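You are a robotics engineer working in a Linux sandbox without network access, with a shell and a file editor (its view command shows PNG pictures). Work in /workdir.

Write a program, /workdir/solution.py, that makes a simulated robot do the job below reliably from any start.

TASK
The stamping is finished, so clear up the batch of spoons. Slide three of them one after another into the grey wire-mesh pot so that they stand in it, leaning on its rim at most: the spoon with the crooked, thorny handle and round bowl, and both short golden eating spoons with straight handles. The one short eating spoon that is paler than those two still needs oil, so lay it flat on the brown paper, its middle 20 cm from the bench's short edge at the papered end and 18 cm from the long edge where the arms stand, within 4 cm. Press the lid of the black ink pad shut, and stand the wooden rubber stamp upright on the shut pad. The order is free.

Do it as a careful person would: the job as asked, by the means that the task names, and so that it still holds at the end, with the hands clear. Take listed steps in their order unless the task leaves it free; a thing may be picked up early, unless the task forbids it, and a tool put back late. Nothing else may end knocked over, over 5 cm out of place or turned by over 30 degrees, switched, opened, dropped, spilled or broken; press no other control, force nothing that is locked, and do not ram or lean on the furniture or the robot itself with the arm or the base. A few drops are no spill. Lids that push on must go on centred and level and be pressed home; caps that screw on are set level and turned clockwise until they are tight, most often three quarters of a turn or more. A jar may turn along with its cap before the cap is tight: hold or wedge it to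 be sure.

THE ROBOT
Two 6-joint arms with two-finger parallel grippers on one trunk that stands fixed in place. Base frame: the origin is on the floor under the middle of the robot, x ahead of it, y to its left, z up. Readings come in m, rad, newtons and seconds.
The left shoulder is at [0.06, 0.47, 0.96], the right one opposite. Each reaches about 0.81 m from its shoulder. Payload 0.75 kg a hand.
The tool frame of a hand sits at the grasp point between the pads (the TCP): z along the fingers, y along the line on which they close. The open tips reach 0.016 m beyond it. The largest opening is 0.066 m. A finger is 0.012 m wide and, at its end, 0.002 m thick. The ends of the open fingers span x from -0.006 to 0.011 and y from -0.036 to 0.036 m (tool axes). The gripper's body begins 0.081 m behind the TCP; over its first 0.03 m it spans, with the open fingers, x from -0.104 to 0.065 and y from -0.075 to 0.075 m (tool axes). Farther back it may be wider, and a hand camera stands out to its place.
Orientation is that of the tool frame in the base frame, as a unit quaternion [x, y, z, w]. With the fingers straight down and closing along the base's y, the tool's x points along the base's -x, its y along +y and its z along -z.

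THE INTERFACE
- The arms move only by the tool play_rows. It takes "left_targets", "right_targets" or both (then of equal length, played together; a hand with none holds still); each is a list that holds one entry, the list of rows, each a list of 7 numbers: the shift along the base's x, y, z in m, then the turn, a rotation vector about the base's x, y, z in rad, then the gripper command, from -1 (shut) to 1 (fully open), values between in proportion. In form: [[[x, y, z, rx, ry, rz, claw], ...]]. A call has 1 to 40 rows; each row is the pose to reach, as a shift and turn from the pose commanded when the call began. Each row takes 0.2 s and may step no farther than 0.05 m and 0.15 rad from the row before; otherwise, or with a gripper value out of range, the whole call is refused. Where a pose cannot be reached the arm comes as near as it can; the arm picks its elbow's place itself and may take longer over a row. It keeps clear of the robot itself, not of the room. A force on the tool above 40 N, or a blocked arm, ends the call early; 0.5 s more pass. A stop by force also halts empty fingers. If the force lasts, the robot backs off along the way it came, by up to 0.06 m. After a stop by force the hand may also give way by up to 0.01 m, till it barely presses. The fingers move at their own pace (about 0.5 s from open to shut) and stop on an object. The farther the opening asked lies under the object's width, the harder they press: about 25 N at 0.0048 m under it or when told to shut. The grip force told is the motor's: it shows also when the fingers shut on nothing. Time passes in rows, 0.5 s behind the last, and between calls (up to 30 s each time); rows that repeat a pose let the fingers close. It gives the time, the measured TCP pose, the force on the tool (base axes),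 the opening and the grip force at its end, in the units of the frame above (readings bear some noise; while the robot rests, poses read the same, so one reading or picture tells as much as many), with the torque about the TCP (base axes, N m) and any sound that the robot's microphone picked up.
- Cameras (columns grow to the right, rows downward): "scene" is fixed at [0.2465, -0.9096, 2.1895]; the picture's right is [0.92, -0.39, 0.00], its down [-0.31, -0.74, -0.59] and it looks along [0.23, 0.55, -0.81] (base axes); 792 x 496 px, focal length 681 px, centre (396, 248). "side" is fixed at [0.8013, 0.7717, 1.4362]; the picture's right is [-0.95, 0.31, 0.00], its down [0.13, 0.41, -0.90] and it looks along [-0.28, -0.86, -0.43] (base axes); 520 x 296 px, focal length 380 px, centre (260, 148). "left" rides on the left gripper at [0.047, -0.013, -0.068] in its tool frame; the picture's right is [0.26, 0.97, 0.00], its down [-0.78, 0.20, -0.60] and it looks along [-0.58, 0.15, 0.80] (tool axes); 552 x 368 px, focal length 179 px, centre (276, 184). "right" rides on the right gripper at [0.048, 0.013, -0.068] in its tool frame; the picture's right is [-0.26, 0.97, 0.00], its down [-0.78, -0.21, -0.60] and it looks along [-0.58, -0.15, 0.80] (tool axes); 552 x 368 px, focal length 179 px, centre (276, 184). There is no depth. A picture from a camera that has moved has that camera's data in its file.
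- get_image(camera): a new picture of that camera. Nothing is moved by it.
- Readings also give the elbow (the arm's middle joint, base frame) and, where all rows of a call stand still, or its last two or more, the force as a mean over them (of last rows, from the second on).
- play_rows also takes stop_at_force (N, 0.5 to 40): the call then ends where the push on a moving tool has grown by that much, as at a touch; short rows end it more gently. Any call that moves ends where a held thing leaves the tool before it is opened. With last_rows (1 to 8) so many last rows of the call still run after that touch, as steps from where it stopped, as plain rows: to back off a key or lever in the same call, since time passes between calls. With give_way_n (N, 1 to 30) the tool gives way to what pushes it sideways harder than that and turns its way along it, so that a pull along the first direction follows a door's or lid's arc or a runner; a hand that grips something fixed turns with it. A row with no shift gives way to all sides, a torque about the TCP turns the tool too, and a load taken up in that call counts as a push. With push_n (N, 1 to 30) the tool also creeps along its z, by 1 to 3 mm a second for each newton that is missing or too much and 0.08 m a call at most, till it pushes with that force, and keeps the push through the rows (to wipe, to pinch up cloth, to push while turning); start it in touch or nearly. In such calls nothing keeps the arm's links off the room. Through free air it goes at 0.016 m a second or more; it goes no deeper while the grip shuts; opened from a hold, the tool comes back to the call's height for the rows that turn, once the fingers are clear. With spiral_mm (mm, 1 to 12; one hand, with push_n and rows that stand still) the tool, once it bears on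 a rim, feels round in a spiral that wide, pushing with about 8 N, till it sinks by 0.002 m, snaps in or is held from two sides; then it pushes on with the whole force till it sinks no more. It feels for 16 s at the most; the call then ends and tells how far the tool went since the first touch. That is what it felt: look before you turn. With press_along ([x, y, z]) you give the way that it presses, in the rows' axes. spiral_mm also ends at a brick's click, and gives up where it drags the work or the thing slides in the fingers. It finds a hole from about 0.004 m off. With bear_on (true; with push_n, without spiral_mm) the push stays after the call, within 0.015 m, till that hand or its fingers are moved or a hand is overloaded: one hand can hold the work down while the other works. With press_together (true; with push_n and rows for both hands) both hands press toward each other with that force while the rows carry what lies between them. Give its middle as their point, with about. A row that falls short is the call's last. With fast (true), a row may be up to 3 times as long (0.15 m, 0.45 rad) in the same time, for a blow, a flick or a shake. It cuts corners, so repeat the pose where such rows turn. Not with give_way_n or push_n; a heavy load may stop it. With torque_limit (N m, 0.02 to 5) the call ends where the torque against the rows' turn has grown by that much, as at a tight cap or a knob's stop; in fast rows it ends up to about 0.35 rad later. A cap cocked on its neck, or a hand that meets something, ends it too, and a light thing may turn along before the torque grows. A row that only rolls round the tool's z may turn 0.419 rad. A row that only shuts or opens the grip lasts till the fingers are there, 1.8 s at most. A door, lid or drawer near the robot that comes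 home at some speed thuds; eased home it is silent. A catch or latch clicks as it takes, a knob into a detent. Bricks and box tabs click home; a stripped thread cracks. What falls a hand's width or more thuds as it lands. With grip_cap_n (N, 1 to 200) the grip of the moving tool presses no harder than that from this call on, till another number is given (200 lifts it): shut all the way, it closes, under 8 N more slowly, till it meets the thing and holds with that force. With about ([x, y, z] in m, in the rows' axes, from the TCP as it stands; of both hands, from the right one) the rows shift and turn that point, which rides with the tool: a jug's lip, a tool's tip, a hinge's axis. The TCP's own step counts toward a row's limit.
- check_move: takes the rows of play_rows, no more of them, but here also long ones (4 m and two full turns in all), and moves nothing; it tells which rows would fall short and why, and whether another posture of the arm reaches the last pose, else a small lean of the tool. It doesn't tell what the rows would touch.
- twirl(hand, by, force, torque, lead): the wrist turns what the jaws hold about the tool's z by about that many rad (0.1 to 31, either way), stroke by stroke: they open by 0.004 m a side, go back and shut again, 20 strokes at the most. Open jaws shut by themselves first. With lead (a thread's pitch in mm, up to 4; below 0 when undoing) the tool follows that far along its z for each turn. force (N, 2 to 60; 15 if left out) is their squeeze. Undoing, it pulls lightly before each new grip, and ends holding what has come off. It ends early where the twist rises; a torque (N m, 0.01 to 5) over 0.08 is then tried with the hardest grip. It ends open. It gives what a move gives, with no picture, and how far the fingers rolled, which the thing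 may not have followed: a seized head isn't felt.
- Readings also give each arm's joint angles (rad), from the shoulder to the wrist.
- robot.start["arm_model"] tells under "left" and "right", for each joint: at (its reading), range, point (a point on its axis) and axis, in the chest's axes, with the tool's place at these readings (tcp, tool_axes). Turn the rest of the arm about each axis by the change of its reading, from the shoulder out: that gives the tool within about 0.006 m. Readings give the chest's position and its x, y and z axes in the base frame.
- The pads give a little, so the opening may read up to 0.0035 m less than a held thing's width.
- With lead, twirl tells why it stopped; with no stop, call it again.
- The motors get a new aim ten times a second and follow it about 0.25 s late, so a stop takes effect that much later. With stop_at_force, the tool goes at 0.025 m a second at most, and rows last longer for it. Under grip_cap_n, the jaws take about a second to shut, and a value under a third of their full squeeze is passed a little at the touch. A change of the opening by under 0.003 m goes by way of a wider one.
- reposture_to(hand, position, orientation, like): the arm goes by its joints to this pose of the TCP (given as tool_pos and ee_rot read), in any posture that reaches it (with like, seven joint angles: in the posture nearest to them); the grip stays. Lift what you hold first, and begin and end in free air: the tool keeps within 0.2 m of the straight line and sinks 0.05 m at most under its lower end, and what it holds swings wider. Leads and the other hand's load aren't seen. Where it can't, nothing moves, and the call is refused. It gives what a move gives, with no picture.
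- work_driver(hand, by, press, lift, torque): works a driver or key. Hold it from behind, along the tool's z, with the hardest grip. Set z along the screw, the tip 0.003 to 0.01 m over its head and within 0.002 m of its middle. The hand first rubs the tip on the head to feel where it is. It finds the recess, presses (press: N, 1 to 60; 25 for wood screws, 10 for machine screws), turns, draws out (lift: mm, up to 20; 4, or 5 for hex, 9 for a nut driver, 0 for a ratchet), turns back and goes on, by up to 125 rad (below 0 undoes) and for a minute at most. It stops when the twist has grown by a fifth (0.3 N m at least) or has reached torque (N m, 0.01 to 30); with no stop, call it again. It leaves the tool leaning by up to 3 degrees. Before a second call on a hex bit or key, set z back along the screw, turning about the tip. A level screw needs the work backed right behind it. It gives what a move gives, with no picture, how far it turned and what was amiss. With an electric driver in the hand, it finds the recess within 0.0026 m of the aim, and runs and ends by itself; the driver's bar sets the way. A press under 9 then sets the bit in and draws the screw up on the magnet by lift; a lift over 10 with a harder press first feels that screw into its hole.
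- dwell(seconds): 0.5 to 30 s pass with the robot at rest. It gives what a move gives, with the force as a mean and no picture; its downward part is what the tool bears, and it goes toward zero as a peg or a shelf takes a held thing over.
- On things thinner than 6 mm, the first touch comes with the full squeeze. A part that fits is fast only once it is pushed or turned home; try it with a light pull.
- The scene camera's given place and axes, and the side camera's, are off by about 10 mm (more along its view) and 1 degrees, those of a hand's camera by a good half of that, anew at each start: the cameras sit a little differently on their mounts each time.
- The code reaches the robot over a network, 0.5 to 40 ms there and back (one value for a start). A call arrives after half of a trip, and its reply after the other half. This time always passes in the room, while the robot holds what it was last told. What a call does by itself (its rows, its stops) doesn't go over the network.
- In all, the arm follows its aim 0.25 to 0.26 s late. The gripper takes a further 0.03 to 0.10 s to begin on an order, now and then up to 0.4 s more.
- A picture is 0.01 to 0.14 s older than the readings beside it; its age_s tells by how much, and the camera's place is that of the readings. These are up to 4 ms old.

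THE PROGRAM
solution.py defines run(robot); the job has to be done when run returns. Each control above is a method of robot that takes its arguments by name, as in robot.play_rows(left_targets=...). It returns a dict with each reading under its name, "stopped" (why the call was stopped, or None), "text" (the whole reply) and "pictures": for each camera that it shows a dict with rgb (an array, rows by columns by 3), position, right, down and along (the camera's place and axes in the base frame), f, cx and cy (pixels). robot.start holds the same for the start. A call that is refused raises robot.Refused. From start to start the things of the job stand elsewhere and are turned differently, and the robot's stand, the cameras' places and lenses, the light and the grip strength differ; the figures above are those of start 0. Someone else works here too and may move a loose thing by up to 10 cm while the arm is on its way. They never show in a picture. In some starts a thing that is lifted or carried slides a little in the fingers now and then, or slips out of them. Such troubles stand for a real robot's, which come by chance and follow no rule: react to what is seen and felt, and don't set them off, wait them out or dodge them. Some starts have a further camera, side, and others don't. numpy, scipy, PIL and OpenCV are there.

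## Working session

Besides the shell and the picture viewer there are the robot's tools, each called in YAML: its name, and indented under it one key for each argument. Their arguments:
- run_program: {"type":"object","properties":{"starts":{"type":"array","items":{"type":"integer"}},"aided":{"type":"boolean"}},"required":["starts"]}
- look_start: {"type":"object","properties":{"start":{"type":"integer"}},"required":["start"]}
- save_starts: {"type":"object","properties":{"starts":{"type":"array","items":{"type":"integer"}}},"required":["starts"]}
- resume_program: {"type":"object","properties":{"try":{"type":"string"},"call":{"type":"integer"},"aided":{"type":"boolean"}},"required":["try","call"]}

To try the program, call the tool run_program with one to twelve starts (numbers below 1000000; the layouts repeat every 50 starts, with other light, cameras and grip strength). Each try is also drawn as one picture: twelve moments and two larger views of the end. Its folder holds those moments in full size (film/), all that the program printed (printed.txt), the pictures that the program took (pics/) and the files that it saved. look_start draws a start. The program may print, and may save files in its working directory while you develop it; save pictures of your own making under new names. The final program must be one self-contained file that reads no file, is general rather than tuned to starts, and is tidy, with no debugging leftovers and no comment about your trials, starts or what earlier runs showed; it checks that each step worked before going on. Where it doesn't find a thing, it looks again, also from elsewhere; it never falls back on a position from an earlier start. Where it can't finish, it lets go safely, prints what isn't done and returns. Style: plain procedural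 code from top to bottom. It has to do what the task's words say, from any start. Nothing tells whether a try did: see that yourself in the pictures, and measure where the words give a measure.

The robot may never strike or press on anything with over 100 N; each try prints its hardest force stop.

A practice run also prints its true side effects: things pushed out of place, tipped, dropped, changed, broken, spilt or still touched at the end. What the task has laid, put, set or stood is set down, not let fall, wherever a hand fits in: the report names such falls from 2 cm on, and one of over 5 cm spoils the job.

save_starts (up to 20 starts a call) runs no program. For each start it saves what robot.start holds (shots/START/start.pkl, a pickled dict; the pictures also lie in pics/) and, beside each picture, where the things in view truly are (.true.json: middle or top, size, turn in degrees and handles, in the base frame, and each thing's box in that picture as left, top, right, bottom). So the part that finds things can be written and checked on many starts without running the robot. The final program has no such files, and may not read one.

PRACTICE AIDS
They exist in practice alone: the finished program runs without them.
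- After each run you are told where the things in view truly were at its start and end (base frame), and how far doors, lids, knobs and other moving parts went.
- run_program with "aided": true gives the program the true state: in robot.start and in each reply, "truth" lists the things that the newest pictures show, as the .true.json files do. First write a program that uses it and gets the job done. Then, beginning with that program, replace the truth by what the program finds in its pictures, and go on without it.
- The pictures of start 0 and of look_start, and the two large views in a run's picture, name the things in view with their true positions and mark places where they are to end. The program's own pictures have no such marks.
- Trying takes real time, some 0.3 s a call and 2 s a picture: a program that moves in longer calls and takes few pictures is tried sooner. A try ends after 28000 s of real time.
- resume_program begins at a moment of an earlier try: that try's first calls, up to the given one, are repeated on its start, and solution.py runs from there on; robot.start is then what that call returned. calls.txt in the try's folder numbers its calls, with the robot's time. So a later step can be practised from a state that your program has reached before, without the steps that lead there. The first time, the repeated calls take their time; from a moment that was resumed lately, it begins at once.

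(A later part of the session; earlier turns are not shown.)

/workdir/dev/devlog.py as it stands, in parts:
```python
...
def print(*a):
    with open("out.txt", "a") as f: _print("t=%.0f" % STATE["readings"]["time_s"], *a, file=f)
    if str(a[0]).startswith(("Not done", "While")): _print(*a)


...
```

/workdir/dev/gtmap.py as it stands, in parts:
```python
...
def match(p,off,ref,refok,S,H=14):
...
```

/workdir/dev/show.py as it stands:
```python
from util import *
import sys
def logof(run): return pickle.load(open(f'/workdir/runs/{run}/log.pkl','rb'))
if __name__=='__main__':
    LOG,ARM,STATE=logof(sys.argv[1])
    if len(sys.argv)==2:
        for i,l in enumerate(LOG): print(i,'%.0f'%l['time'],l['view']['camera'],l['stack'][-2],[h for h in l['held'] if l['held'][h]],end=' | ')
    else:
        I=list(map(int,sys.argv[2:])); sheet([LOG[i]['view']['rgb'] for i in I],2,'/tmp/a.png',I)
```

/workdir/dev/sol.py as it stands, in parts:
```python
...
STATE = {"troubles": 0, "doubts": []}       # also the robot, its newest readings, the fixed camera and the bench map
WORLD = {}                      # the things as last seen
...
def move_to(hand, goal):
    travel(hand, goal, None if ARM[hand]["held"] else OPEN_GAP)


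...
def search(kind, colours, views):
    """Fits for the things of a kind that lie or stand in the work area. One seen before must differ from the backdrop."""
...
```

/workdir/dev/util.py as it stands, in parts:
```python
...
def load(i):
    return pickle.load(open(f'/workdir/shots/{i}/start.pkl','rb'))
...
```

```bash
cd /workdir/runs; for s in 32 35; do echo "== $s"; cat 032_start$s/out.txt | cut -c1-200; done
```

```text
== 32
t=51 FOUND bottle [ 3. -1.] pad 0.49[4 -2 0] pot 0.38[0 -3 0] stam 0.65[5 -2 0] thor 0.59[3 -3 0] gold 0.76[3 -5 0] othe 0.69[4 -4 0] pale 0.75[2 -5 0] lid 1.7500000000000002
t=51 PLAN pad left  room 15 [-0.   -1.56  0.28  0.21]
t=89   fit pad 0.51[4 -2 0]
t=89     moved 1 mm 1.7500000000000002
t=92   fit pad 0.60[3 -2 0]
t=92     moved 1 mm 1.7500000000000002
t=103   fit pad 0.44[2 -5 0]
t=103     moved 6 mm 0.0
t=108 PLAN other golden spoon left  room 5 [-0.63 -0.48 -0.06]
t=108 PLAN other golden spoon left aside room 24 [ 0.14 -0.38 -0.   -0.03 -0.  ]
t=118   fit othe 0.81[4 -4 0]
t=119   fit othe 0.78[4 -3 0]
t=127   feel True before -0.0 after -4.1 [[1.1, 1.9, -0.0], [2.2, 0.5, 5.5], [-1.3, -2.8, -0.8], [-0.8, 0.7, 1.2], [0.2, 0.9, -1.6]]
t=153   fit othe 0.74[2 -1 0]
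t=153 PLAN golden spoon right  room 16 [-0.59 -0.   -0.01]
t=165   fit gold 0.81[1 -3 0]
t=167   fit gold 0.79[3 -3 0]
t=174   feel True before -0.9 after -2.3 [[-1.2, 0.4, -0.9], [-1.4, 0.3, 4.9], [0.9, 0.2, 2.5], [0.1, -0.4, 0.3], [-0.4, -0.3, 0.8]]
t=190   held gold 0.69[3 -2 1 t78/78] [0.69 0.69] moved 4 mm 5 deg gap 21
t=190   fit pot 0.50[2 -1 0]
t=196   fit pot 0.50[1 -1 0] stays
t=213   fit pot 0.34[-0 -2 0]
t=213     inpot gold 0.64[2 -3 0 t56/55]
t=213   fit gold 0.64[2 -3 0 t56/55]
t=213 PLAN other golden spoon right  room 15 [0.63 0.38 0.03]
t=228   fit othe 0.68[2 -2 0]
t=229   fit othe 0.67[2 -2 0]
t=238   feel True before 0.4 after -2.7 [[0.5, -0.4, 0.4], [2.1, 0.6, 5.6], [0.8, 1.0, 0.8], [-0.2, -0.0, -0.1], [-0.5, 0.2, -0.4]]
t=254   held othe 0.66[2 -4 -3 t84/83] [0.66 0.66] moved 2 mm 9 deg gap 21
t=254   fit pot 0.45[3 3 0]
t=261   fit pot 0.47[3 -2 0] stays
t=274   fit pot 0.43[2 -3 0]
t=274     inpot othe 0.62[1 -5 0 t67/66]
t=274   fit othe 0.62[1 -5 0 t67/66]
t=274     inpot gold 0.64[2 -2 -2 t54/55]
t=274 PLAN thorn spoon right  room 9 [ 0.55  0.25 -0.3 ]
t=287   fit thor 0.74[3 -2 0]
t=288   fit thor 0.71[2 -2 0]
t=296   feel True before -0.6 after -2.1 [[-1.4, 2.4, -0.6], [0.1, 2.1, 6.0], [1.3, -0.8, -1.1], [-1.3, -0.0, -0.4], [-0.3, 0.1, -0.0]]
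t=299 Looking again: the thorn spoon is not in the right hand
t=346   many [('thor', 0.65, [0.65, -0.17])]
t=346     inpot gold 0.60[1 -2 -2 t59/55]
t=346     inpot othe 0.50[-0 -5 3 t75/66]
t=346 FOUND bottle [ 3. -1.] pad 0.48[3 -4 0] pot 0.49[-2 -2 0] stam 0.69[5 -2 0] thor 0.65[2 -3 0] gold 0.60[1 -2 -2 t59/55] othe 0.50[-0 -5 3 t75/66] pale 0.76[1 -4 0] lid 0.0
t=346 PLAN thorn spoon right  room 14 [ 0.45  0.33 -0.3 ]
t=381   fit thor 0.73[3 -3 0]
t=382   fit thor 0.71[3 -3 0]
t=391   feel True before 0.5 after -2.8 [[1.0, 0.6, 0.5], [0.4, 1.4, 4.5], [1.0, 2.2, 3.6], [-1.0, -1.6, -7.5], [0.2, -0.5, 0.7]]
t=400 Looking again: a move of the right arm ended early: stopped in row 4 (right hand): the held thing left the tool; the commanded pose is now the measured one
t=448   many [('thor', 0.59, [0.6, -0.09])]
t=448     inpot gold 0.59[2 -3 1 t54/55]
t=448     inpot othe 0.63[0 -4 2 t63/66]
t=448 FOUND bottle [ 3. -1.] pad 0.48[2 -4 0] pot 0.47[-1 -2 0] stam 0.66[6 -2 0] thor 0.59[2 -3 0] gold 0.59[2 -3 1 t54/55] othe 0.63[0 -4 2 t63/66] pale 0.77[1 -4 0] lid 0.0
t=448 PLAN thorn spoon right  room 9 [ 0.73  0.75 -0.25]
t=479   fit thor 0.61[1 -0 0]
t=480   fit thor 0.58[2 1 0]
t=489   feel True before -1.1 after -1.1 [[-1.2, -0.4, -1.1], [-0.9, 1.7, 6.5], [-0.5, 2.2, -1.2], [1.2, -1.0, 6.6], [1.4, -0.7, 0.4]]
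t=496 Looking again: a move of the right arm ended early: stopped in row 10 (right hand): the held thing left the tool; the commanded pose is now the measured one
t=545   many [('thor', 0.58, [0.58, -0.12])]
t=545     inpot gold 0.64[4 -3 -1 t57/55]
t=545     inpot othe 0.63[-0 -4 2 t63/66]
t=545 FOUND bottle [ 3. -1.] pad 0.49[3 -4 0] pot 0.49[-2 -1 0] stam 0.63[5 -2 0] thor 0.58[2 -3 0] gold 0.64[4 -3 -1 t57/55] othe 0.63[-0 -4 2 t63/66] pale 0.72[1 -5 0] lid 0.0
t=545 PLAN pale spoon right  room -14 [-0.53  0.07  0.02]
t=545 PLAN pale spoon right aside room 31 [-0.78 -0.01  0.    0.    0.02]
t=578   fit pale 0.77[2 -4 0]
t=580   fit pale 0.76[3 -4 0]
t=588   feel True before -1.5 after -2.5 [[-0.0, -0.0, -1.5], [0.7, -0.7, 5.6], [1.3, -0.5, 0.9], [-1.7, 0.8, -0.4], [-1.5, 0.9, -0.1]]
t=602   fit pale 0.76[2 -4 0]
t=602 PLAN pale spoon right  room 0 [-0.35  0.39 -0.05]
t=602 PLAN pale spoon right aside room 31 [-0.92 -0.01  0.   -0.    0.02]
t=606   fit pale 0.76[1 -3 0]
t=608   fit pale 0.75[3 -3 0]
t=616   feel True before 0.6 after -2.2 [[-0.2, 0.6, 0.6], [-0.1, -0.4, 5.8], [1.2, -0.8, 0.5], [-1.2, 0.7, 0.1], [0.0, 0.6, 0.0]]
t=630   fit pale 0.77[1 -3 0]
t=630 PLAN pale spoon right  room 0 [-0.58  0.4  -0.04]
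t=630 PLAN pale spoon right aside room 31 [-0.92 -0.01  0.   -0.    0.02]
t=636   fit pale 0.77[1 -3 0]
t=637   fit pale 0.75[3 -3 0]
t=645   feel True before 0.6 after -2.3 [[0.2, -0.5, 0.6], [0.5, -1.0, 6.1], [1.9, -0.9, 1.6], [-1.0, 0.7, -0.9], [-1.0, 1.7, -0.4]]
t=648 Looking again: a move of the right arm ended early: stopped in row 6 (right hand): the held thing left the tool; the commanded pose is now the measured one
t=696     inpot gold 0.66[2 -2 0 t54/55]
t=696     inpot othe 0.62[2 -4 1 t65/66]
t=696   many [('eati', 0.77, [0.49, -0.33])]
t=696 FOUND bottle [ 3. -1.] pad 0.49[3 -4 0] pot 0.47[-2 -3 0] stam 0.69[5 -2 0] thor 0.56[1 -4 0] gold 0.66[2 -2 0 t54/55] othe 0.62[2 -4 1 t65/66] pale 0.77[-0 -3 0] lid 0.0
t=696 PLAN stamp left  room 34 [ 0.69  0.27 -3.14]
t=722   fit stam 0.34[4 -2 0]
t=723   fit stam 0.33[5 -2 0]
t=738   held stam 0.49[5 -4 1 t1/1] [0.5  0.49] moved 3 mm 1 deg gap 29
t=738   fit pad 0.41[5 -4 0]
t=742   fit pad 0.40[4 -3 0] stays
t=752   fit stam 0.52[4 -4 0]
t=752 PLAN thorn spoon right  room 2 [-0.84  0.55 -0.3 ]
t=771   fit thor 0.67[-0 -1 0]
t=772   fit thor 0.66[-0 -1 0]
t=781   feel True before -2.0 after -2.2 [[-0.1, -0.5, -2.0], [0.6, 0.5, 5.3], [1.4, 0.2, 2.1], [-1.6, -0.1, 0.0], [-1.0, -0.4, 0.4]]
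t=798   held thor 0.72[2 -2 1 t83/83] [0.7  0.72] moved 4 mm 14 deg gap 8
t=798   fit pot 0.52[1 -1 0]
t=806   fit pot 0.44[1 -1 0] stays
t=821   fit pot 0.45[-1 -1 0]
t=821     inpot thor 0.70[-3 -2 5 t90/92]
t=821   fit thor 0.70[-3 -2 5 t90/92]
t=821     inpot gold 0.36[-2 -3 2 t101/67]
t=821     inpot othe 0.26[21 8 28 t100/56]
t=821 PLAN pale spoon right  room 13 [-0.77  0.36 -0.  ]
t=833   fit pale 0.77[0 -2 0]
t=834   fit pale 0.76[1 -3 0]
t=842   feel True before -0.4 after -2.0 [[-0.4, -0.6, 6.5], [-0.3, 0.9, -0.3], [-1.1, -0.2, 0.8], [1.5, -1.2, 1.6], [0.9, -0.9, -0.5]]
t=860   fit pale 0.77[1 -3 0]
t=867 Looking again: a move of the right arm ended early: right hand out of reach, approached as far as the arm can: row 4 (row 4: the arm can't take that pose from this posture; short by 0.006 m and 
t=913     inpot thor 0.65[4 -2 0 t92/91]
t=913     inpot gold 0.59[2 -3 -1 t60/56]
t=913     inpot othe 0.68[0 -3 -1 t62/67]
t=913 FOUND bottle [ 3. -1.] pad 0.42[3 -4 0] pot 0.44[-2 -1 0] stam 0.70[4 -3 0] thor 0.65[4 -2 0 t92/91] gold 0.59[2 -3 -1 t60/56] othe 0.68[0 -3 -1 t62/67] pale 0.61[1 -3 0] lid 0.0
== 35
t=50 FOUND bottle [ 5. -3.] pad 0.52[6 -4 0] pot 0.37[7 -4 0] stam 0.69[8 -3 0] thor 0.59[6 -2 0] gold 0.77[6 -3 0] othe 0.61[8 -2 0] pale 0.72[6 -3 0] lid 1.715
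t=50 PLAN pad left  room 16 [ 0.    1.09  0.25 -3.14]
t=92   fit pad 0.51[7 -4 0]
t=92     moved 1 mm 1.715
t=96   fit pad 0.53[6 -4 0]
t=96     moved 3 mm 1.7500000000000002
t=106   fit pad 0.41[7 -2 0]
t=106     moved 2 mm 0.0
t=112 PLAN golden spoon right  room 16 [-0.59  0.11  0.  ]
t=123   fit gold 0.82[6 -3 0]
t=125   fit gold 0.80[6 -3 0]
t=134   feel True before -2.6 after -3.5 [[-0.3, 0.4, -2.6], [-0.8, 0.9, 4.4], [-1.1, 0.9, -0.0], [1.9, -0.8, 3.6], [-1.2, 0.4, 0.1]]
t=150   held gold 0.64[7 -2 -2 t78/78] [0.64 0.64] moved 3 mm 8 deg gap 21
t=150   fit pot 0.44[6 -3 0]
t=156   fit pot 0.45[6 -5 0] stays
t=173   fit pot 0.38[5 -5 0]
t=173     inpot gold 0.66[6 -3 0 t54/55]
t=173   fit gold 0.66[6 -3 0 t54/55]
t=173 PLAN other golden spoon left  room 11 [-0.66 -0.1  -0.05]
t=186   fit othe 0.75[7 -3 0]
t=187   fit othe 0.74[8 -3 0]
t=195   feel True before -1.3 after -2.5 [[0.2, -0.0, -1.3], [0.2, -0.0, 5.0], [0.3, -1.1, -2.5], [-0.4, -1.1, 4.0], [-0.1, 1.3, 0.6]]
t=209   held othe 0.65[6 -4 -1 t84/83] [0.65 0.65] moved 5 mm 9 deg gap 22
t=209   fit pot 0.48[6 -5 0]
t=216   fit pot 0.49[6 -6 0] stays
t=232   fit pot 0.37[6 0 0]
t=232     inpot othe 0.28[-5 27 21 t84/55]
t=232   fit othe 0.28[-5 27 21 t84/55]
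t=232 Looking again: the other golden spoon is not seen where it should be
t=282     inpot gold 0.68[6 -2 1 t54/55]
t=282     inpot othe 0.62[7 -3 2 t79/79]
t=282   many []
t=282     inpot othe 0.62[7 -3 2 t79/79]
t=282 FOUND bottle [ 5. -3.] pad 0.45[7 -3 0] pot 0.36[6 -4 0] stam 0.71[7 -2 0] thor 0.63[6 -2 0] gold 0.68[6 -2 1 t54/55] othe 0.62[7 -3 2 t79/79] pale 0.76[5 -3 0] lid 0.0
t=282 PLAN thorn spoon right  room 9 [ 0.45  0.27 -0.29]
t=306   fit thor 0.73[6 -2 0]
t=307   fit thor 0.70[5 -2 0]
t=316   feel True before -1.5 after -2.3 [[0.8, 0.2, -3.1], [0.1, -1.0, -0.6], [-1.5, 0.7, 2.1], [0.2, 2.7, 4.0], [-0.1, -1.8, 0.2]]
t=335   held thor 0.73[5 -4 1 t82/84] [0.73 0.73] moved 3 mm 8 deg gap 7
t=335   fit pot 0.46[6 -4 0]
t=343   fit pot 0.44[6 -3 0] stays
t=357   fit pot 0.42[5 -3 0]
t=357     inpot thor 0.72[6 -2 2 t68/70]
t=357   fit thor 0.72[6 -2 2 t68/70]
t=357     inpot gold 0.51[3 -4 6 t82/55]
t=357     inpot othe 0.60[7 -4 2 t70/70]
t=357 PLAN pale spoon right  room 23 [-0.44  0.15 -0.02]
t=369   fit pale 0.80[4 -3 0]
t=371   fit pale 0.78[5 -3 0]
t=380   feel True before -0.3 after -4.2 [[-0.6, 3.3, -4.1], [-0.4, -0.6, 0.5], [-0.2, -2.9, 2.7], [2.5, 2.4, 2.9], [-0.4, 1.6, -0.5]]
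t=395   fit pale 0.74[5 -2 0]
t=395 PLAN stamp left  room 49 [-0.87  0.    0.14]
t=404   fit stam 0.49[6 -3 0]
t=406   fit stam 0.55[6 -2 0]
t=422   held stam 0.47[8 -1 -1 t3/1] [0.58 0.47] moved 2 mm 4 deg gap 29
t=422   fit pad 0.42[8 -2 0]
t=426   fit pad 0.42[8 -4 0] stays
t=437   fit stam 0.57[6 -2 0]
t=483     inpot thor 0.73[6 -1 1 t68/70]
t=483     inpot gold 0.64[7 -2 -4 t54/55]
t=483     inpot othe 0.55[9 -4 -1 t68/70]
t=483 FOUND bottle [ 5. -3.] pad 0.41[7 -3 0] pot 0.47[4 -2 0] stam 0.62[8 -1 0] thor 0.73[6 -1 1 t68/70] gold 0.64[7 -2 -4 t54/55] othe 0.55[9 -4 -1 t68/70] pale 0.65[6 -2 0] lid 0.0
```

```bash
cd /workdir/runs; for s in 37 38; do echo "== $s"; grep -v "^t=[0-9]*   fit\|inpot" 032_start$s/out.txt | cut -c1-200; done
```

```text
== 37
t=51 FOUND bottle [ 1. -1.] pad 0.43[8 -0 0] pot 0.44[8 -1 0] stam 0.64[8 0 0] thor 0.56[8 0 0] gold 0.76[9 -1 0] othe 0.63[10 -0 0 t0/1] pale 0.67[7 -1 0] lid 1.7500000000000002
t=51 PLAN pad left  room 15 [ 0.01  0.23  0.25 -2.96]
t=94     moved 6 mm 1.6800000000000002
t=98     moved 5 mm 1.7500000000000002
t=108     moved 5 mm 0.0
t=114 PLAN other golden spoon left  room -13 [ 0.65 -0.49  0.07]
t=114 PLAN other golden spoon left aside room 21 [-0.44 -0.53 -0.01 -0.13 -0.04]
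t=134   feel True before 0.9 after -1.6 [[-0.8, -0.1, 0.9], [0.5, -1.3, 5.9], [0.1, 0.4, -2.9], [0.5, 1.0, 3.1], [-0.5, 0.7, 0.4]]
t=148 PLAN other golden spoon left  room 16 [-1.    0.22 -0.03]
t=164   feel True before 0.4 after -2.9 [[-0.0, -1.4, 5.3], [2.2, 1.1, -3.3], [-1.7, -0.8, 0.3], [-1.2, -0.9, 3.3], [1.7, 0.1, -0.2]]
t=180   held othe 0.64[8 -2 -0 t80/80] [0.64 0.64] moved 3 mm 2 deg gap 22
t=202 PLAN golden spoon right  room 14 [-0.16 -0.17  0.01]
t=225   feel True before 1.1 after -2.6 [[-0.4, 1.5, 1.1], [-0.6, 1.4, 4.7], [-0.7, 0.4, -3.9], [1.2, -0.6, 2.5], [1.2, -1.3, 0.7]]
t=239   held gold 0.66[9 -1 -2 t81/81] [0.66 0.66] moved 6 mm 11 deg gap 22
t=262 PLAN thorn spoon right  room -1000 [ 1.    0.63 -0.3 ]
t=262 PLAN thorn spoon right aside room 18 [ 0.84  0.63 -0.11  0.11 -0.  ]
t=280   feel True before -0.8 after -1.3 [[-0.0, 0.3, -0.8], [1.1, 1.3, 6.5], [-1.1, 2.1, -3.9], [0.1, -1.9, 0.6], [-0.4, 0.0, 0.2]]
t=294 PLAN thorn spoon right  room 8 [ 0.83  0.22 -0.16]
t=308   feel True before -0.6 after -2.7 [[-0.2, 0.9, -0.6], [0.3, 0.9, 6.1], [0.4, 0.8, -2.4], [-0.8, -1.1, 2.6], [0.0, 0.6, -0.8]]
t=326   held thor 0.75[8 -0 -0 t80/81] [0.73 0.75] moved 6 mm 7 deg gap 6
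t=345 PLAN pale spoon right  room 31 [-0.84  0.19 -0.  ]
t=362   feel True before -0.4 after -2.8 [[-0.4, 0.2, -0.4], [-0.9, -0.0, 4.9], [0.7, 0.0, -2.0], [-0.4, -1.3, 2.0], [0.4, -0.7, 0.3]]
t=366 Looking again: a move of the right arm ended early: stopped in row 6 (right hand): the held thing left the tool; the commanded pose is now the measured one
t=415   many [('eati', 0.76, [0.58, -0.28])]
t=415 FOUND bottle [ 1. -1.] pad 0.49[10 0 0] pot 0.49[6 -1 0] stam 0.61[8 -0 0] thor 0.60[6 -1 1 t60/67] gold 0.48[7 1 2 t66/67] othe 0.63[9 0 -0 t56/57] pale 0.76[7 -0 0] lid 0.0
t=415 PLAN pale spoon right  room 31 [-0.46  0.19 -0.  ]
t=448   feel True before -0.6 after -2.6 [[-0.6, 0.1, -0.6], [1.2, -1.2, 5.3], [1.8, 0.2, -1.3], [-0.3, -2.2, 1.1], [-0.8, -0.2, 0.1]]
t=463 PLAN stamp left  room 44 [2.47 0.02 3.14]
t=493   held stam 0.54[6 -0 -2 t3/1] [0.54 0.54] moved 4 mm 4 deg gap 29
t=554 FOUND bottle [ 1. -1.] pad 0.44[9 -0 0] pot 0.49[7 -0 0] stam 0.57[8 -0 0] thor 0.64[7 -1 0 t62/66] gold 0.50[6 1 2 t64/67] othe 0.55[8 1 2 t56/57] pale 0.63[8 1 0] lid 0.0
== 38
t=51   many [('pot', 0.4, [0.38, -0.09]), ('pot', 0.2, [0.64, 0.44])]
t=51 FOUND bottle [ 7. -3.] pad 0.60[3 -5 0] pot 0.40[0 -4 0] stam 0.65[3 -3 0 t0/1] thor 0.64[-0 -5 0] gold 0.82[-0 -6 0] othe 0.75[1 -4 0] pale 0.74[-1 -6 0] lid 1.7500000000000002
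t=51 PLAN pad left  room 15 [ 0.    0.88  0.26 -3.13]
t=93     moved 1 mm 1.7500000000000002
t=96     moved 0 mm 1.7500000000000002
t=106     moved 3 mm 0.0
t=114 PLAN other golden spoon left  room 16 [-0.52  0.33  0.05]
t=130   feel True before -1.3 after -2.8 [[1.1, 0.8, -1.3], [0.9, -0.4, 4.3], [-0.4, -0.8, -1.8], [-0.7, -0.6, 3.7], [-0.1, 0.6, 1.0]]
t=137 Looking again: a move of the left arm ended early: stopped in row 8 (left hand): the held thing left the tool; the commanded pose is now the measured one
t=185   many [('eati', 0.79, [0.43, 0.05])]
t=185 FOUND bottle [ 7. -3.] pad 0.48[5 -4 0] pot 0.42[-1 -3 0] stam 0.65[3 -3 0 t0/1] thor 0.63[-0 -5 0] gold 0.82[-1 -6 0] othe 0.79[1 -4 0] pale 0.76[-2 -6 0] lid 0.0
t=185 PLAN other golden spoon left  room 17 [-0.84  0.37  0.04]
t=222   feel True before 0.6 after -3.4 [[1.0, -0.1, 4.6], [0.1, -1.6, -3.9], [-0.5, 1.2, 1.2], [0.4, 0.3, 2.2], [-0.0, 0.2, 0.1]]
t=239   held othe 0.58[2 -3 -1 t82/83] [0.62 0.58] moved 3 mm 13 deg gap 21
t=261 PLAN golden spoon right  room 14 [-0.16  0.1  -0.02]
t=283   feel True before -1.3 after -3.9 [[-1.2, 1.0, -1.3], [0.5, 0.3, 4.0], [-0.9, -1.6, -2.1], [1.3, 0.0, 1.7], [0.4, 0.7, 0.2]]
t=303   held gold 0.69[0 -5 -0 t84/83] [0.67 0.69] moved 4 mm 23 deg gap 22
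t=320   held gold 0.65[0 -4 -0 t81/82] [0.65 0.65] moved 1 mm 8 deg gap 22
t=346 PLAN thorn spoon right  room 14 [ 0.51  0.32 -0.25]
t=366   feel True before -0.9 after -1.5 [[1.6, -0.9, -4.1], [-1.0, -2.1, -1.7], [-0.9, 0.5, 2.5], [0.7, 1.6, 3.7], [0.9, -0.0, 1.1]]
t=369 Looking again: a move of the right arm ended early: stopped in row 6 (right hand): the held thing left the tool; the commanded pose is now the measured one
t=375 Looking again: a move of the right arm ended early: right hand out of reach, approached as far as the arm can: row 23 (row 23: the arm can't take that pose from this posture; short by 0.031 m an
t=422   many [('thor', 0.7, [0.58, -0.13])]
t=422 FOUND bottle [ 7. -3.] pad 0.47[5 -4 0] pot 0.46[-1 -4 0] stam 0.61[3 -2 0 t0/1] thor 0.70[0 -5 0] gold 0.66[1 -3 -1 t68/66] othe 0.69[-0 -5 0 t54/55] pale 0.77[-2 -6 0] lid 0.0
t=422 PLAN thorn spoon right  room 9 [ 0.04  0.34 -0.24]
t=458   feel True before 0.7 after -2.6 [[-0.2, 0.4, 0.7], [0.3, 1.3, 4.8], [0.5, 1.2, 3.8], [0.7, -0.6, 0.5], [0.2, -0.5, 0.5]]
t=482   held thor 0.74[1 -1 -1 t78/79] [0.75 0.74] moved 4 mm 3 deg gap 8
t=502 PLAN pale spoon right  room 13 [-0.71  0.26 -0.01]
t=523   feel True before 0.3 after -1.7 [[0.7, -0.2, 0.3], [0.3, -0.3, 5.8], [-0.7, -0.4, -1.8], [0.6, 0.3, 3.1], [-0.6, 0.9, 0.5]]
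t=541 PLAN stamp left  room 45 [-1.94  0.08 -3.14]
t=570   held stam 0.54[4 -6 -3] [0.54 0.54] moved 4 mm 3 deg gap 28
t=635 FOUND bottle [ 7. -3.] pad 0.45[5 -4 0] pot 0.45[-1 -2 0] stam 0.64[4 -3 0] thor 0.69[-2 -3 0 t67/73] gold 0.69[0 -3 -2 t68/67] othe 0.53[-1 -4 -0 t67/55] pale 0.69[-1 -5 0] lid 0.0
```

```bash
cd /workdir/dev; grep "out of reach" ../runs/032_start3[28]/out.txt | cut -c1-600; cat > /tmp/e.py <<'E'
import pickle, numpy as np
np.set_printoptions(suppress=True, linewidth=200)
def show(run, t0, t1, name):
    M = pickle.load(open(f'../runs/{run}/moves.pkl','rb'))
    print(run, name)
    for t,h,miss,sag,stack,gap,truth in M:
        if t0<=t<=t1:
            tr=[x for x in truth or [] if x['name'].startswith(name)]
            print('%.1f'%t,h,np.round(1000*miss),np.round(1000*sag[:3]),stack[-2:],'gap %.1f'%(1000*gap),[(np.round(np.array(x['centre'])*1000).tolist(),x.get('tilt'),x.get('turn')) for x in tr if 'centre' in x])
show('032_start32',286,303,'round')
show('032_start32',386,406,'round')
show('032_start32',484,502,'round')
show('032_start32',640,654,'sanded')
show('032_start32',858,875,'sanded')
show('032_start38',360,385,'round')
E
python3 - < /tmp/e.py
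```

```text
../runs/032_start32/out.txt:t=867 Looking again: a move of the right arm ended early: right hand out of reach, approached as far as the arm can: row 4 (row 4: the arm can't take that pose from this posture; short by 0.006 m and 0.017 rad)
../runs/032_start38/out.txt:t=375 Looking again: a move of the right arm ended early: right hand out of reach, approached as far as the arm can: row 23 (row 23: the arm can't take that pose from this posture; short by 0.031 m and 0.087 rad)
032_start32 round
286.8 right [2. 3. 1.] [ -1.  -3. -11.] ['pick_up', 'travel'] gap 31.8 [([632.0, -171.0, 889.0], 0, None)]
288.3 right [-2. -2. -9.] [ 1. -1. -2.] ['pick_up', 'glide'] gap 31.8 [([632.0, -171.0, 889.0], 0, None)]
289.3 right [ 1. -0. -0.] [ 0. -0. -1.] ['lower', 'glide'] gap 31.8 [([632.0, -171.0, 889.0], 0, None)]
290.4 right [ 1. -2.  4.] [-0.  1. -5.] ['lower', 'glide'] gap 31.8 [([632.0, -171.0, 889.0], 0, None)]
291.5 right [-1.  2. -1.] [ 1. -1. -5.] ['lower', 'glide'] gap 31.8 [([632.0, -171.0, 889.0], 0, None)]
292.4 right [0. 2. 6.] [ 1. -1. -5.] ['feel_for_bench', 'glide'] gap 31.8 [([633.0, -170.0, 891.0], 2, None)]
293.8 right [ 1. -1. -1.] [-0. -0. -4.] ['lower', 'glide'] gap 31.8 [([633.0, -171.0, 889.0], 0, None)]
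294.9 right [-1. -0. -0.] [ 1. -0. -3.] ['lower', 'glide'] gap 31.8 [([633.0, -171.0, 889.0], 0, None)]
295.8 right [-0.  0. -0.] [ 1. -0. -3.] ['lower', 'glide'] gap 31.8 [([633.0, -171.0, 889.0], 0, None)]
298.6 right [ 1.  0. -1.] [ 1. -0. -2.] ['pick_up', 'glide'] gap 0.2 [([648.0, -166.0, 889.0], 0, None)]
032_start32 round
386.7 right [1. 1. 1.] [-0.  1. -6.] ['lower', 'glide'] gap 31.9 [([648.0, -166.0, 889.0], 0, None)]
387.8 right [0. 1. 4.] [-0.  1. -6.] ['feel_for_bench', 'glide'] gap 31.5 [([648.0, -166.0, 889.0], 0, None)]
389.1 right [1. 2. 4.] [ -1.  -1. -10.] ['lower', 'glide'] gap 31.9 [([648.0, -166.0, 889.0], 0, None)]
390.2 right [-1. -2. -7.] [-0.  0. -3.] ['lower', 'glide'] gap 31.9 [([648.0, -166.0, 889.0], 0, None)]
390.9 right [ 0. -1.  1.] [-0.  1. -3.] ['lower', 'glide'] gap 31.9 [([648.0, -166.0, 889.0], 0, None)]
393.8 right [-1.  1.  1.] [ 1. -1. -4.] ['pick_up', 'glide'] gap 6.4 [([646.0, -163.0, 938.0], 16, None)]
403.4 right [-0. -3. 13.] [  0.   3. -13.] ['move_to', 'travel'] gap 66.0 [([599.0, -82.0, 889.0], 0, None)]
032_start32 round
484.1 right [ 1. -0. -2.] [-2.  3. -6.] ['lower', 'glide'] gap 31.9 [([599.0, -82.0, 889.0], 0, None)]
484.9 right [-1. -0. -1.] [-1.  3. -5.] ['lower', 'glide'] gap 32.1 [([599.0, -82.0, 889.0], 0, None)]
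485.8 right [-1.  2.  7.] [-1.  3. -5.] ['feel_for_bench', 'glide'] gap 31.7 [([599.0, -81.0, 889.0], 0, None)]
487.1 right [-1.  2. -1.] [-1.  1. -3.] ['lower', 'glide'] gap 32.2 [([599.0, -82.0, 889.0], 0, None)]
488.3 right [ 1. -1.  7.] [ -2.   2. -10.] ['lower', 'glide'] gap 32.2 [([599.0, -82.0, 889.0], 0, None)]
489.4 right [ 1. -1.  0.] [ -3.   3. -10.] ['lower', 'glide'] gap 32.2 [([599.0, -82.0, 889.0], 0, None)]
492.2 right [-0.  1.  2.] [ -3.   2. -12.] ['pick_up', 'glide'] gap 6.2 [([596.0, -81.0, 938.0], 9, None)]
499.7 right [-2.  1. 11.] [  2.  -0. -10.] ['move_to', 'travel'] gap 65.8 [([581.0, -117.0, 889.0], 0, None)]
032_start32 sanded
640.1 right [ 0. -0.  1.] [ -1.  -2. -10.] ['lower', 'glide'] gap 41.5 [([484.0, -326.0, 886.0], 0, None)]
641.2 right [ 1. -1.  6.] [ -1.  -2. -10.] ['feel_for_bench', 'glide'] gap 41.5 [([484.0, -326.0, 886.0], 0, None)]
642.5 right [ 2. -1.  2.] [ -3.  -1. -12.] ['lower', 'glide'] gap 41.5 [([484.0, -326.0, 886.0], 0, None)]
643.6 right [-1.  1. -1.] [ -2.  -1. -11.] ['lower', 'glide'] gap 41.5 [([484.0, -326.0, 886.0], 0, None)]
644.6 right [-1.  2. -0.] [ -1.  -3. -11.] ['lower', 'glide'] gap 41.5 [([485.0, -326.0, 886.0], 0, None)]
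651.8 right [-0. -0. 10.] [  0.   0. -10.] ['move_to', 'travel'] gap 66.1 [([489.0, -326.0, 886.0], 0, None)]
032_start32 sanded
860.3 right [ 1. -0.  3.] [ -3.   1. -10.] ['lay_down', 'glide'] gap 42.4 [([537.0, -168.0, 886.0], 0, None)]
869.3 right [ 4.  2. -3.] [-4. -2.  3.] ['move_to', 'travel'] gap 66.0 [([537.0, -168.0, 886.0], 0, None)]
874.9 right [-3. -2.  3.] [-1. -1.  0.] ['move_to', 'travel'] gap 66.0 [([537.0, -168.0, 886.0], 0, None)]
032_start38 round
360.3 right [-1.  1. -1.] [-0. -2. -3.] ['lower', 'glide'] gap 31.9 [([581.0, -120.0, 889.0], 0, None)]
361.2 right [1. 1. 5.] [-0. -2. -3.] ['feel_for_bench', 'glide'] gap 31.9 [([582.0, -120.0, 892.0], 2, None)]
362.6 right [ 2. -1. -4.] [-2. -1.  1.] ['lower', 'glide'] gap 31.9 [([582.0, -120.0, 889.0], 0, None)]
363.6 right [-1. -2. -2.] [-1.  1.  3.] ['lower', 'glide'] gap 31.9 [([582.0, -120.0, 889.0], 0, None)]
364.5 right [-1.  1.  2.] [-0.  0.  1.] ['lower', 'glide'] gap 31.9 [([582.0, -120.0, 889.0], 0, None)]
365.2 right [1. 2. 4.] [-1. -1. -3.] ['lower', 'glide'] gap 31.9 [([582.0, -120.0, 889.0], 0, None)]
366.0 right [ 1. -0.  1.] [-2. -1. -4.] ['lower', 'glide'] gap 31.9 [([582.0, -120.0, 889.0], 0, None)]
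377.2 right [-3.  2. -9.] [ 3. -2.  9.] ['move_to', 'travel'] gap 65.9 [([582.0, -121.0, 889.0], 0, None)]
383.0 right [ 1. -1.  4.] [ 2. -1.  5.] ['move_to', 'travel'] gap 65.9 [([582.0, -121.0, 889.0], 0, None)]
```

```bash
cd /workdir/runs; cat > /tmp/e.py <<'E'
import glob,re
rows=[]
for f in sorted(glob.glob('0[123]*/out.txt')):
    L=open(f).read().splitlines(); cur=None
    for i,l in enumerate(L):
        m=re.match(r't=(\d+) PLAN (.*) (left|right) (aside)? room (-?\d+) \[(.*)\]',l)
        if m:
            if cur and cur['go']: rows.append(cur)
            cur=dict(run=f.split('/')[0],t=int(m[1]),name=m[2],aside=bool(m[4]),c=[float(x) for x in m[6].split()],go=False,res='ok')
        elif cur and '  fit' in l: cur['go']=True
        elif cur and 'Looking again' in l:
            if 'left the tool' in l or 'is not in the' in l: cur['res']='LOST '+(re.search(r'row \d+',l)[0] if 'row' in l else 'gap')+' +%ds'%(int(l.split()[0][2:])-cur['t'])
            else: cur['res']='other'
            if cur['go']: rows.append(cur)
            cur=None
    if cur and cur['go']: rows.append(cur)
for key in ('thorn','golden','pale','stamp'):
    R=[r for r in rows if key in r['name'] and r['res']!='other' and r['run']>='020']
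    print(key,len(R),'lost',sum(r['res']!='ok' for r in R))
    if key=='thorn':
        for r in sorted(R,key=lambda r:abs(r['c'][2])): print('  ',r['run'],r['c'][1:3],r['res'])
    else:
        for r in R:
            if r['res']!='ok': print('  ',r['run'],r['c'][1:3],r['res'])
E
python3 - < /tmp/e.py; grep -n -B2 -A3 " 37[0-9]\.\| 86[0-9]\." 032_start38/calls.txt | cut -c1-200 | head -30
```

```text
thorn 28 lost 10
   023_start15 [0.34, -0.01] ok
   023_start48 [0.48, -0.05] ok
   027_start25 [-0.33, -0.07] ok
   023_start46 [0.2, -0.1] ok
   027_start27 [0.27, -0.1] LOST gap +19s
   027_start27 [0.29, -0.11] LOST gap +52s
   032_start37 [0.63, -0.11] ok
   023_start15 [0.56, -0.12] ok
   030_start33 [0.25, -0.15] ok
   032_start37 [0.22, -0.16] ok
   023_start15 [0.33, -0.17] ok
   023_start48 [0.68, -0.17] ok
   023_start46 [0.58, -0.18] ok
   027_start31 [0.31, -0.21] LOST gap +33s
   030_start34 [0.35, -0.24] ok
   032_start38 [0.34, -0.24] ok
   023_start14 [0.34, -0.25] ok
   032_start32 [0.75, -0.25] LOST row 10 +48s
   032_start38 [0.32, -0.25] LOST row 6 +23s
   027_start26 [0.38, -0.26] LOST row 1 +15s
   027_start26 [0.39, -0.29] ok
   032_start35 [0.27, -0.29] ok
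   027_start25 [-0.49, -0.3] LOST gap +30s
   027_start27 [-0.41, 0.3] LOST gap +39s
   030_start32 [0.24, -0.3] ok
   032_start32 [0.25, -0.3] LOST gap +25s
   032_start32 [0.33, -0.3] LOST row 4 +54s
   032_start32 [0.55, -0.3] ok
golden 54 lost 21
   023_start15 [0.23, 0.04] LOST row 4 +66s
   027_start25 [-0.02, -0.1] LOST gap +48s
   027_start25 [-0.08, -0.06] LOST gap +26s
   027_start26 [-0.46, -0.11] LOST row 4 +40s
   027_start26 [-0.52, -0.08] LOST row 9 +33s
   027_start26 [-0.0, -0.03] LOST row 9 +21s
   027_start27 [0.08, -0.06] LOST gap +39s
   027_start27 [-0.0, -0.04] LOST gap +48s
   027_start27 [0.22, -0.1] LOST row 4 +27s
   027_start27 [0.23, -0.1] LOST gap +34s
   027_start27 [0.17, -0.04] LOST row 12 +34s
   027_start31 [0.16, 0.1] LOST gap +53s
   027_start31 [-0.74, -0.12] LOST gap +28s
   027_start31 [0.7, 0.12] LOST row 4 +31s
   027_start31 [0.09, 0.06] LOST gap +37s
   030_start32 [-0.37, -0.04] LOST gap +13s
   030_start32 [-0.47, -0.1] LOST row 3 +27s
   030_start32 [-0.48, 0.1] LOST row 3 +16s
   030_start32 [-0.49, 0.1] LOST row 8 +26s
   030_start33 [0.25, -0.04] LOST row 9 +14s
   032_start38 [0.33, 0.05] LOST row 8 +23s
pale 25 lost 5
   027_start25 [0.07, -0.1] LOST gap +29s
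   027_start26 [0.01, 0.02] LOST gap +26s
   027_start27 [-0.04, -0.02] LOST gap +47s
   032_start32 [-0.01, 0.0] LOST row 6 +18s
   032_start37 [0.19, -0.0] LOST row 6 +21s
stamp 19 lost 3
   024_start16 [0.24, 3.14] LOST gap +30s
   024_start17 [0.03, 3.12] LOST gap +32s
   024_start17 [0.0, 2.23] LOST gap +51s
197-197 367.1 s play_rows
198-198 369.2 s play_rows
199:199 374.6 s play_rows
200:200 377.2 s play_rows
201-201 380.5 s play_rows
202-202 383.0 s play_rows
203-203 383.1 s get_image
```

```bash
cd /workdir/dev; ls; sed -n 190,204p ../runs/032_start38/calls.txt; ls ../runs/032_start38 ../runs/032_start38/film
```

```text
aid.py
aided1.py
build.sh
chk.py
close.pkl
closeup.py
data.py
devlog.py
drop.py
ed.py
finger.npy
fingerfit.py
fit2.py
fiterr.py
fr.py
fric.py
fric2.py
fric3.py
gt.pkl
gthand.py
gtmap.py
hull.py
hull0.npy
hull1.npy
kin.py
mv.py
parts
phys1.py
phys2.py
rep.py
show.py
show_truth.py
sol.py
survey_opt.py
t_bottle.py
t_cal.py
t_find.py
t_later.py
t_order.py
t_plan.py
t_ref.py
t_travel.py
tl.py
util.py
v1_with_devlog.py
190 360.3 s play_rows
191 361.2 s play_rows
192 362.6 s play_rows
193 363.6 s play_rows
194 364.5 s play_rows
195 365.2 s play_rows
196 366.0 s play_rows
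197 367.1 s play_rows
198 369.2 s play_rows
199 374.6 s play_rows
200 377.2 s play_rows
201 380.5 s play_rows
202 383.0 s play_rows
203 383.1 s get_image
204 386.2 s play_rows
../runs/032_start38:
calls.txt
film
film.png
log.pkl
moves.pkl
out.txt
pics
printed.txt
solution.py

../runs/032_start38/film:
00_0s.png
01_42s.png
02_93s.png
03_128s.png
04_185s.png
05_247s.png
06_297s.png
07_347s.png
08_473s.png
09_534s.png
10_576s.png
11_635s.png
```

View /workdir/runs/032_start38/film.png

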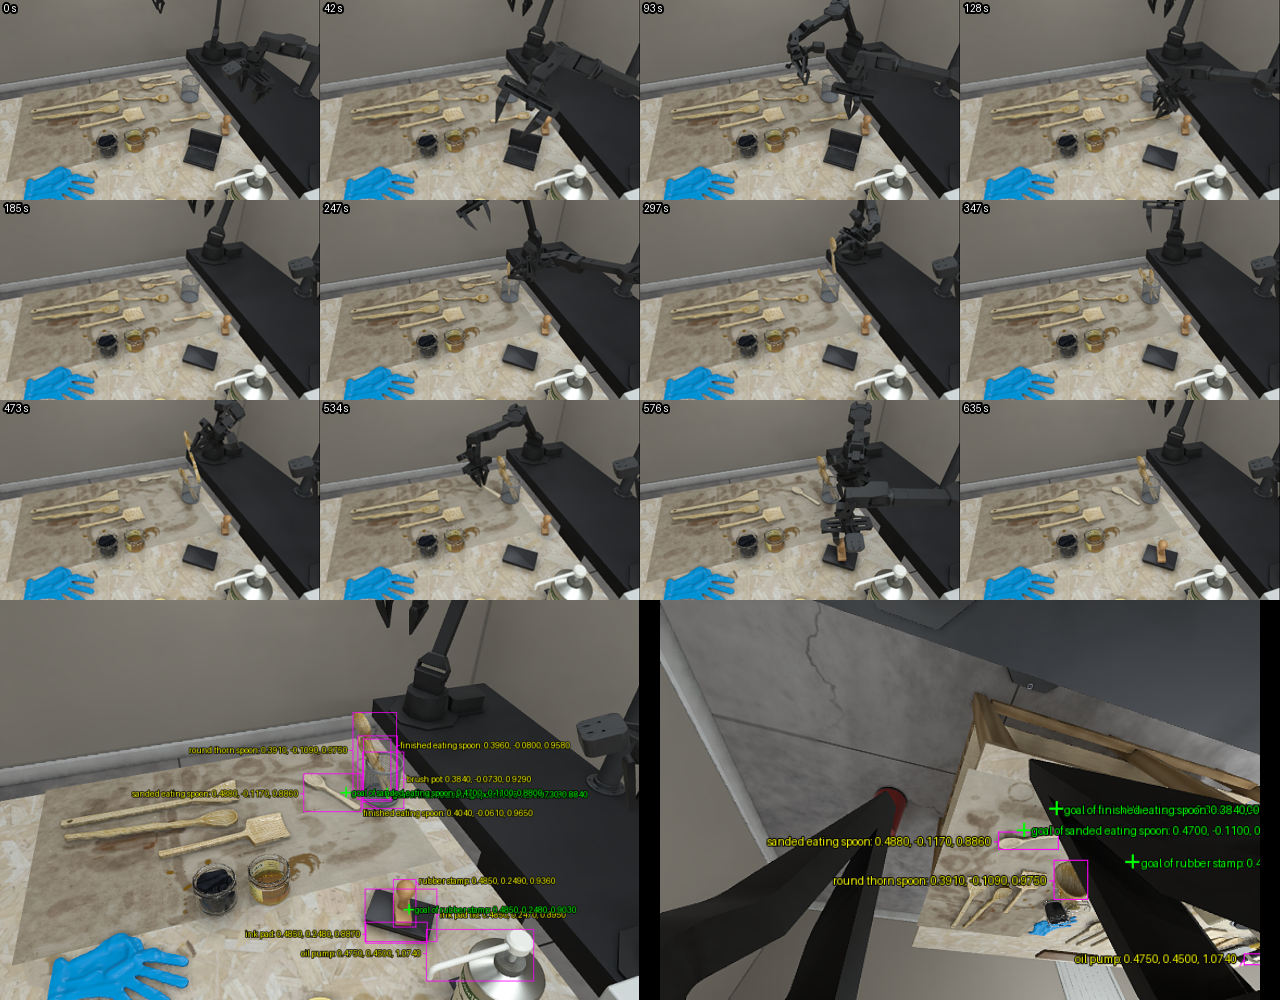

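```bash
cd /workdir/dev; cat data.py | head -40; sed -n '/ 8[56][0-9]\.[0-9] s/p' ../runs/032_start32/calls.txt; cat > /tmp/e.py <<'E'
import pickle, numpy as np, sol as S
np.set_printoptions(suppress=True, linewidth=200, precision=2)
for run,T in (('032_start32',861),('032_start38',369)):
    LOG,ARM,ST=pickle.load(open(f'../runs/{run}/log.pkl','rb'))
    l=[l for l in LOG if l['time']<T][-1]
    print(l['time'],l['joints'],l['offsets']['right']); print(ARM['right']['range'].T)
    S.ARM.update(ARM); S.WORLD.clear(); S.WORLD.update(l['world'])
    S.STATE.update(ST)
    S.STATE['readings']={h+'_joint angles':np.insert(l['joints'][h],2,0) for h in S.HANDS}
    S.STATE['readings'].update({h+'_finger_gap':l['gaps'][h] for h in S.HANDS})
    for h in S.HANDS: S.ARM[h]['offset']=l['offsets'][h]; S.ARM[h]['held']=None
    def follow(hand,path,touching=False):
        for q in path: print(q-S.ARM[hand]['offset'])
    S.follow=follow
    S.move_to('right',S.REST)
E
python3 - < /tmp/e.py
```

```text
from show import *
import sol as S, glob
def use(run):
    LOG,ARM,STATE=logof(run); S.ARM.update(ARM); S.STATE.pop('mosaic',0); S.STATE.update(STATE); return LOG
def placed(l,reg=True):
    v=l['view']; c=v['camera']; v['arms']={h:(l['joints'][h],l['gaps'][h]) for h in S.HANDS}
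    for h in S.HANDS: S.ARM[h]['offset']=l['offsets'][h] if abs(l['offsets'][h]).max()>0 else S.ARM[h]['usual offset']
    if c=='scene': return S.with_colours(S.place_view(v,S.STATE['scene fix']))
    S.ARM[c]['offset']=l['offset'] if abs(l['offset']).max()>0 else S.ARM[c]['usual offset']
    return S.with_colours(S.register(v) if reg else S.place_view(v,S.ARM[c]['offset']))
def runs(pat): return sorted(os.path.basename(os.path.dirname(f)) for f in glob.glob(f'/workdir/runs/{pat}/log.pkl'))
def survey(run):
    f=f'/tmp/sv_{run}.pkl'; LOG=use(run)
    n=[l['view']['camera'] for l in LOG].index('scene')+1
    if not os.path.exists(f): pickle.dump([placed(l) for l in LOG[:n]],open(f,'wb'))
    T={}
    for l in LOG[:n]:
        for t in l['truth']: T[t['name'],tuple(t.get('centre',t.get('top')))]=t
    return pickle.load(open(f,'rb')),list(T.values())
453 852.5 s play_rows
454 852.5 s get_image
455 854.1 s play_rows
456 855.0 s play_rows
457 855.9 s play_rows
458 856.6 s play_rows
459 858.2 s play_rows
460 860.3 s play_rows
461 860.3 s get_image
462 864.8 s play_rows
463 866.8 s play_rows
464 869.3 s play_rows
860.3 {'right': array([0.39, 0.8 , 0.66, 0.37, 1.67, 1.61]), 'left': array([ 0.51, -0.5 ,  1.71, -0.03,  1.94,  0.04])} [-0.   -0.    0.   -0.01 -0.01  0.01]
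[[-3.05 -1.82  0.03 -3.05 -1.83 -3.05]
 [ 3.05  1.22  3.11  3.05  2.2   3.05]]
[0.39 0.79 0.66 0.37 1.67 1.61]
[0.39 0.77 0.66 0.37 1.67 1.61]
[0.39 0.73 0.66 0.37 1.67 1.61]
[0.39 0.66 0.66 0.37 1.67 1.61]
[0.39 0.58 0.66 0.37 1.67 1.61]
[0.39 0.51 0.66 0.37 1.67 1.61]
[0.39 0.44 0.66 0.37 1.67 1.61]
[0.39 0.37 0.66 0.37 1.67 1.61]
[0.39 0.3  0.66 0.37 1.67 1.61]
[0.39 0.22 0.73 0.34 1.69 1.51]
[0.4  0.13 0.8  0.32 1.7  1.4 ]
[0.41 0.05 0.87 0.3  1.72 1.29]
[ 0.42 -0.04  0.93  0.27  1.74  1.18]
[ 0.42 -0.12  1.    0.25  1.76  1.07]
[ 0.43 -0.2   1.07  0.22  1.78  0.97]
[ 0.44 -0.29  1.14  0.2   1.79  0.86]
[ 0.45 -0.37  1.2   0.18  1.81  0.75]
[ 0.46 -0.45  1.27  0.15  1.83  0.64]
[ 0.46 -0.54  1.34  0.13  1.85  0.53]
[ 0.47 -0.62  1.41  0.11  1.87  0.43]
[ 0.48 -0.71  1.47  0.08  1.88  0.32]
[ 0.49 -0.79  1.54  0.06  1.9   0.21]
[ 0.49 -0.87  1.61  0.03  1.92  0.1 ]
[ 0.5  -0.96  1.68  0.01  1.94 -0.01]
[ 0.5  -0.83  1.68  0.01  1.94 -0.01]
[ 0.5  -0.71  1.68  0.01  1.94 -0.01]
[ 0.5  -0.58  1.68  0.01  1.94 -0.01]
[ 0.5  -0.46  1.68  0.01  1.94 -0.01]
[ 0.5  -0.46  1.68  0.01  1.94 -0.01]
[ 0.5  -0.46  1.68  0.01  1.94 -0.01]
356.2 {'right': array([ 0.66,  0.71,  0.91, -0.18,  1.15,  1.28]), 'left': array([ 0.52, -0.47,  1.7 , -0.02,  1.97, -0.02])} [ 0.01  0.   -0.01 -0.05  0.02  0.05]
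[[-3.05 -1.82  0.03 -3.05 -1.83 -3.05]
 [ 3.05  1.22  3.11  3.05  2.2   3.05]]
[ 0.66  0.71  0.91 -0.18  1.15  1.28]
[ 0.66  0.69  0.91 -0.18  1.15  1.28]
[ 0.66  0.65  0.91 -0.18  1.15  1.28]
[ 0.66  0.59  0.91 -0.18  1.15  1.28]
[ 0.66  0.53  0.91 -0.18  1.15  1.28]
[ 0.66  0.47  0.91 -0.18  1.15  1.28]
[ 0.66  0.41  0.91 -0.18  1.15  1.28]
[ 0.65  0.32  0.97 -0.16  1.21  1.17]
[ 0.64  0.23  1.03 -0.14  1.27  1.07]
[ 0.62  0.14  1.09 -0.12  1.33  0.97]
[ 0.61  0.05  1.15 -0.11  1.39  0.87]
[ 0.6  -0.04  1.21 -0.09  1.44  0.76]
[ 0.58 -0.13  1.27 -0.07  1.5   0.66]
[ 0.57 -0.22  1.33 -0.05  1.56  0.56]
[ 0.56 -0.31  1.39 -0.04  1.62  0.46]
[ 0.54 -0.4   1.45 -0.02  1.67  0.36]
[ 0.53 -0.49  1.51 -0.    1.73  0.25]
[ 0.52 -0.58  1.57  0.02  1.79  0.15]
[ 0.51 -0.67  1.63  0.03  1.85  0.05]
[ 0.49 -0.76  1.69  0.05  1.91 -0.05]
[ 0.49 -0.66  1.69  0.05  1.91 -0.05]
[ 0.49 -0.56  1.69  0.05  1.91 -0.05]
[ 0.49 -0.46  1.69  0.05  1.91 -0.05]
[ 0.49 -0.46  1.69  0.05  1.91 -0.05]
[ 0.49 -0.46  1.69  0.05  1.91 -0.05]
```

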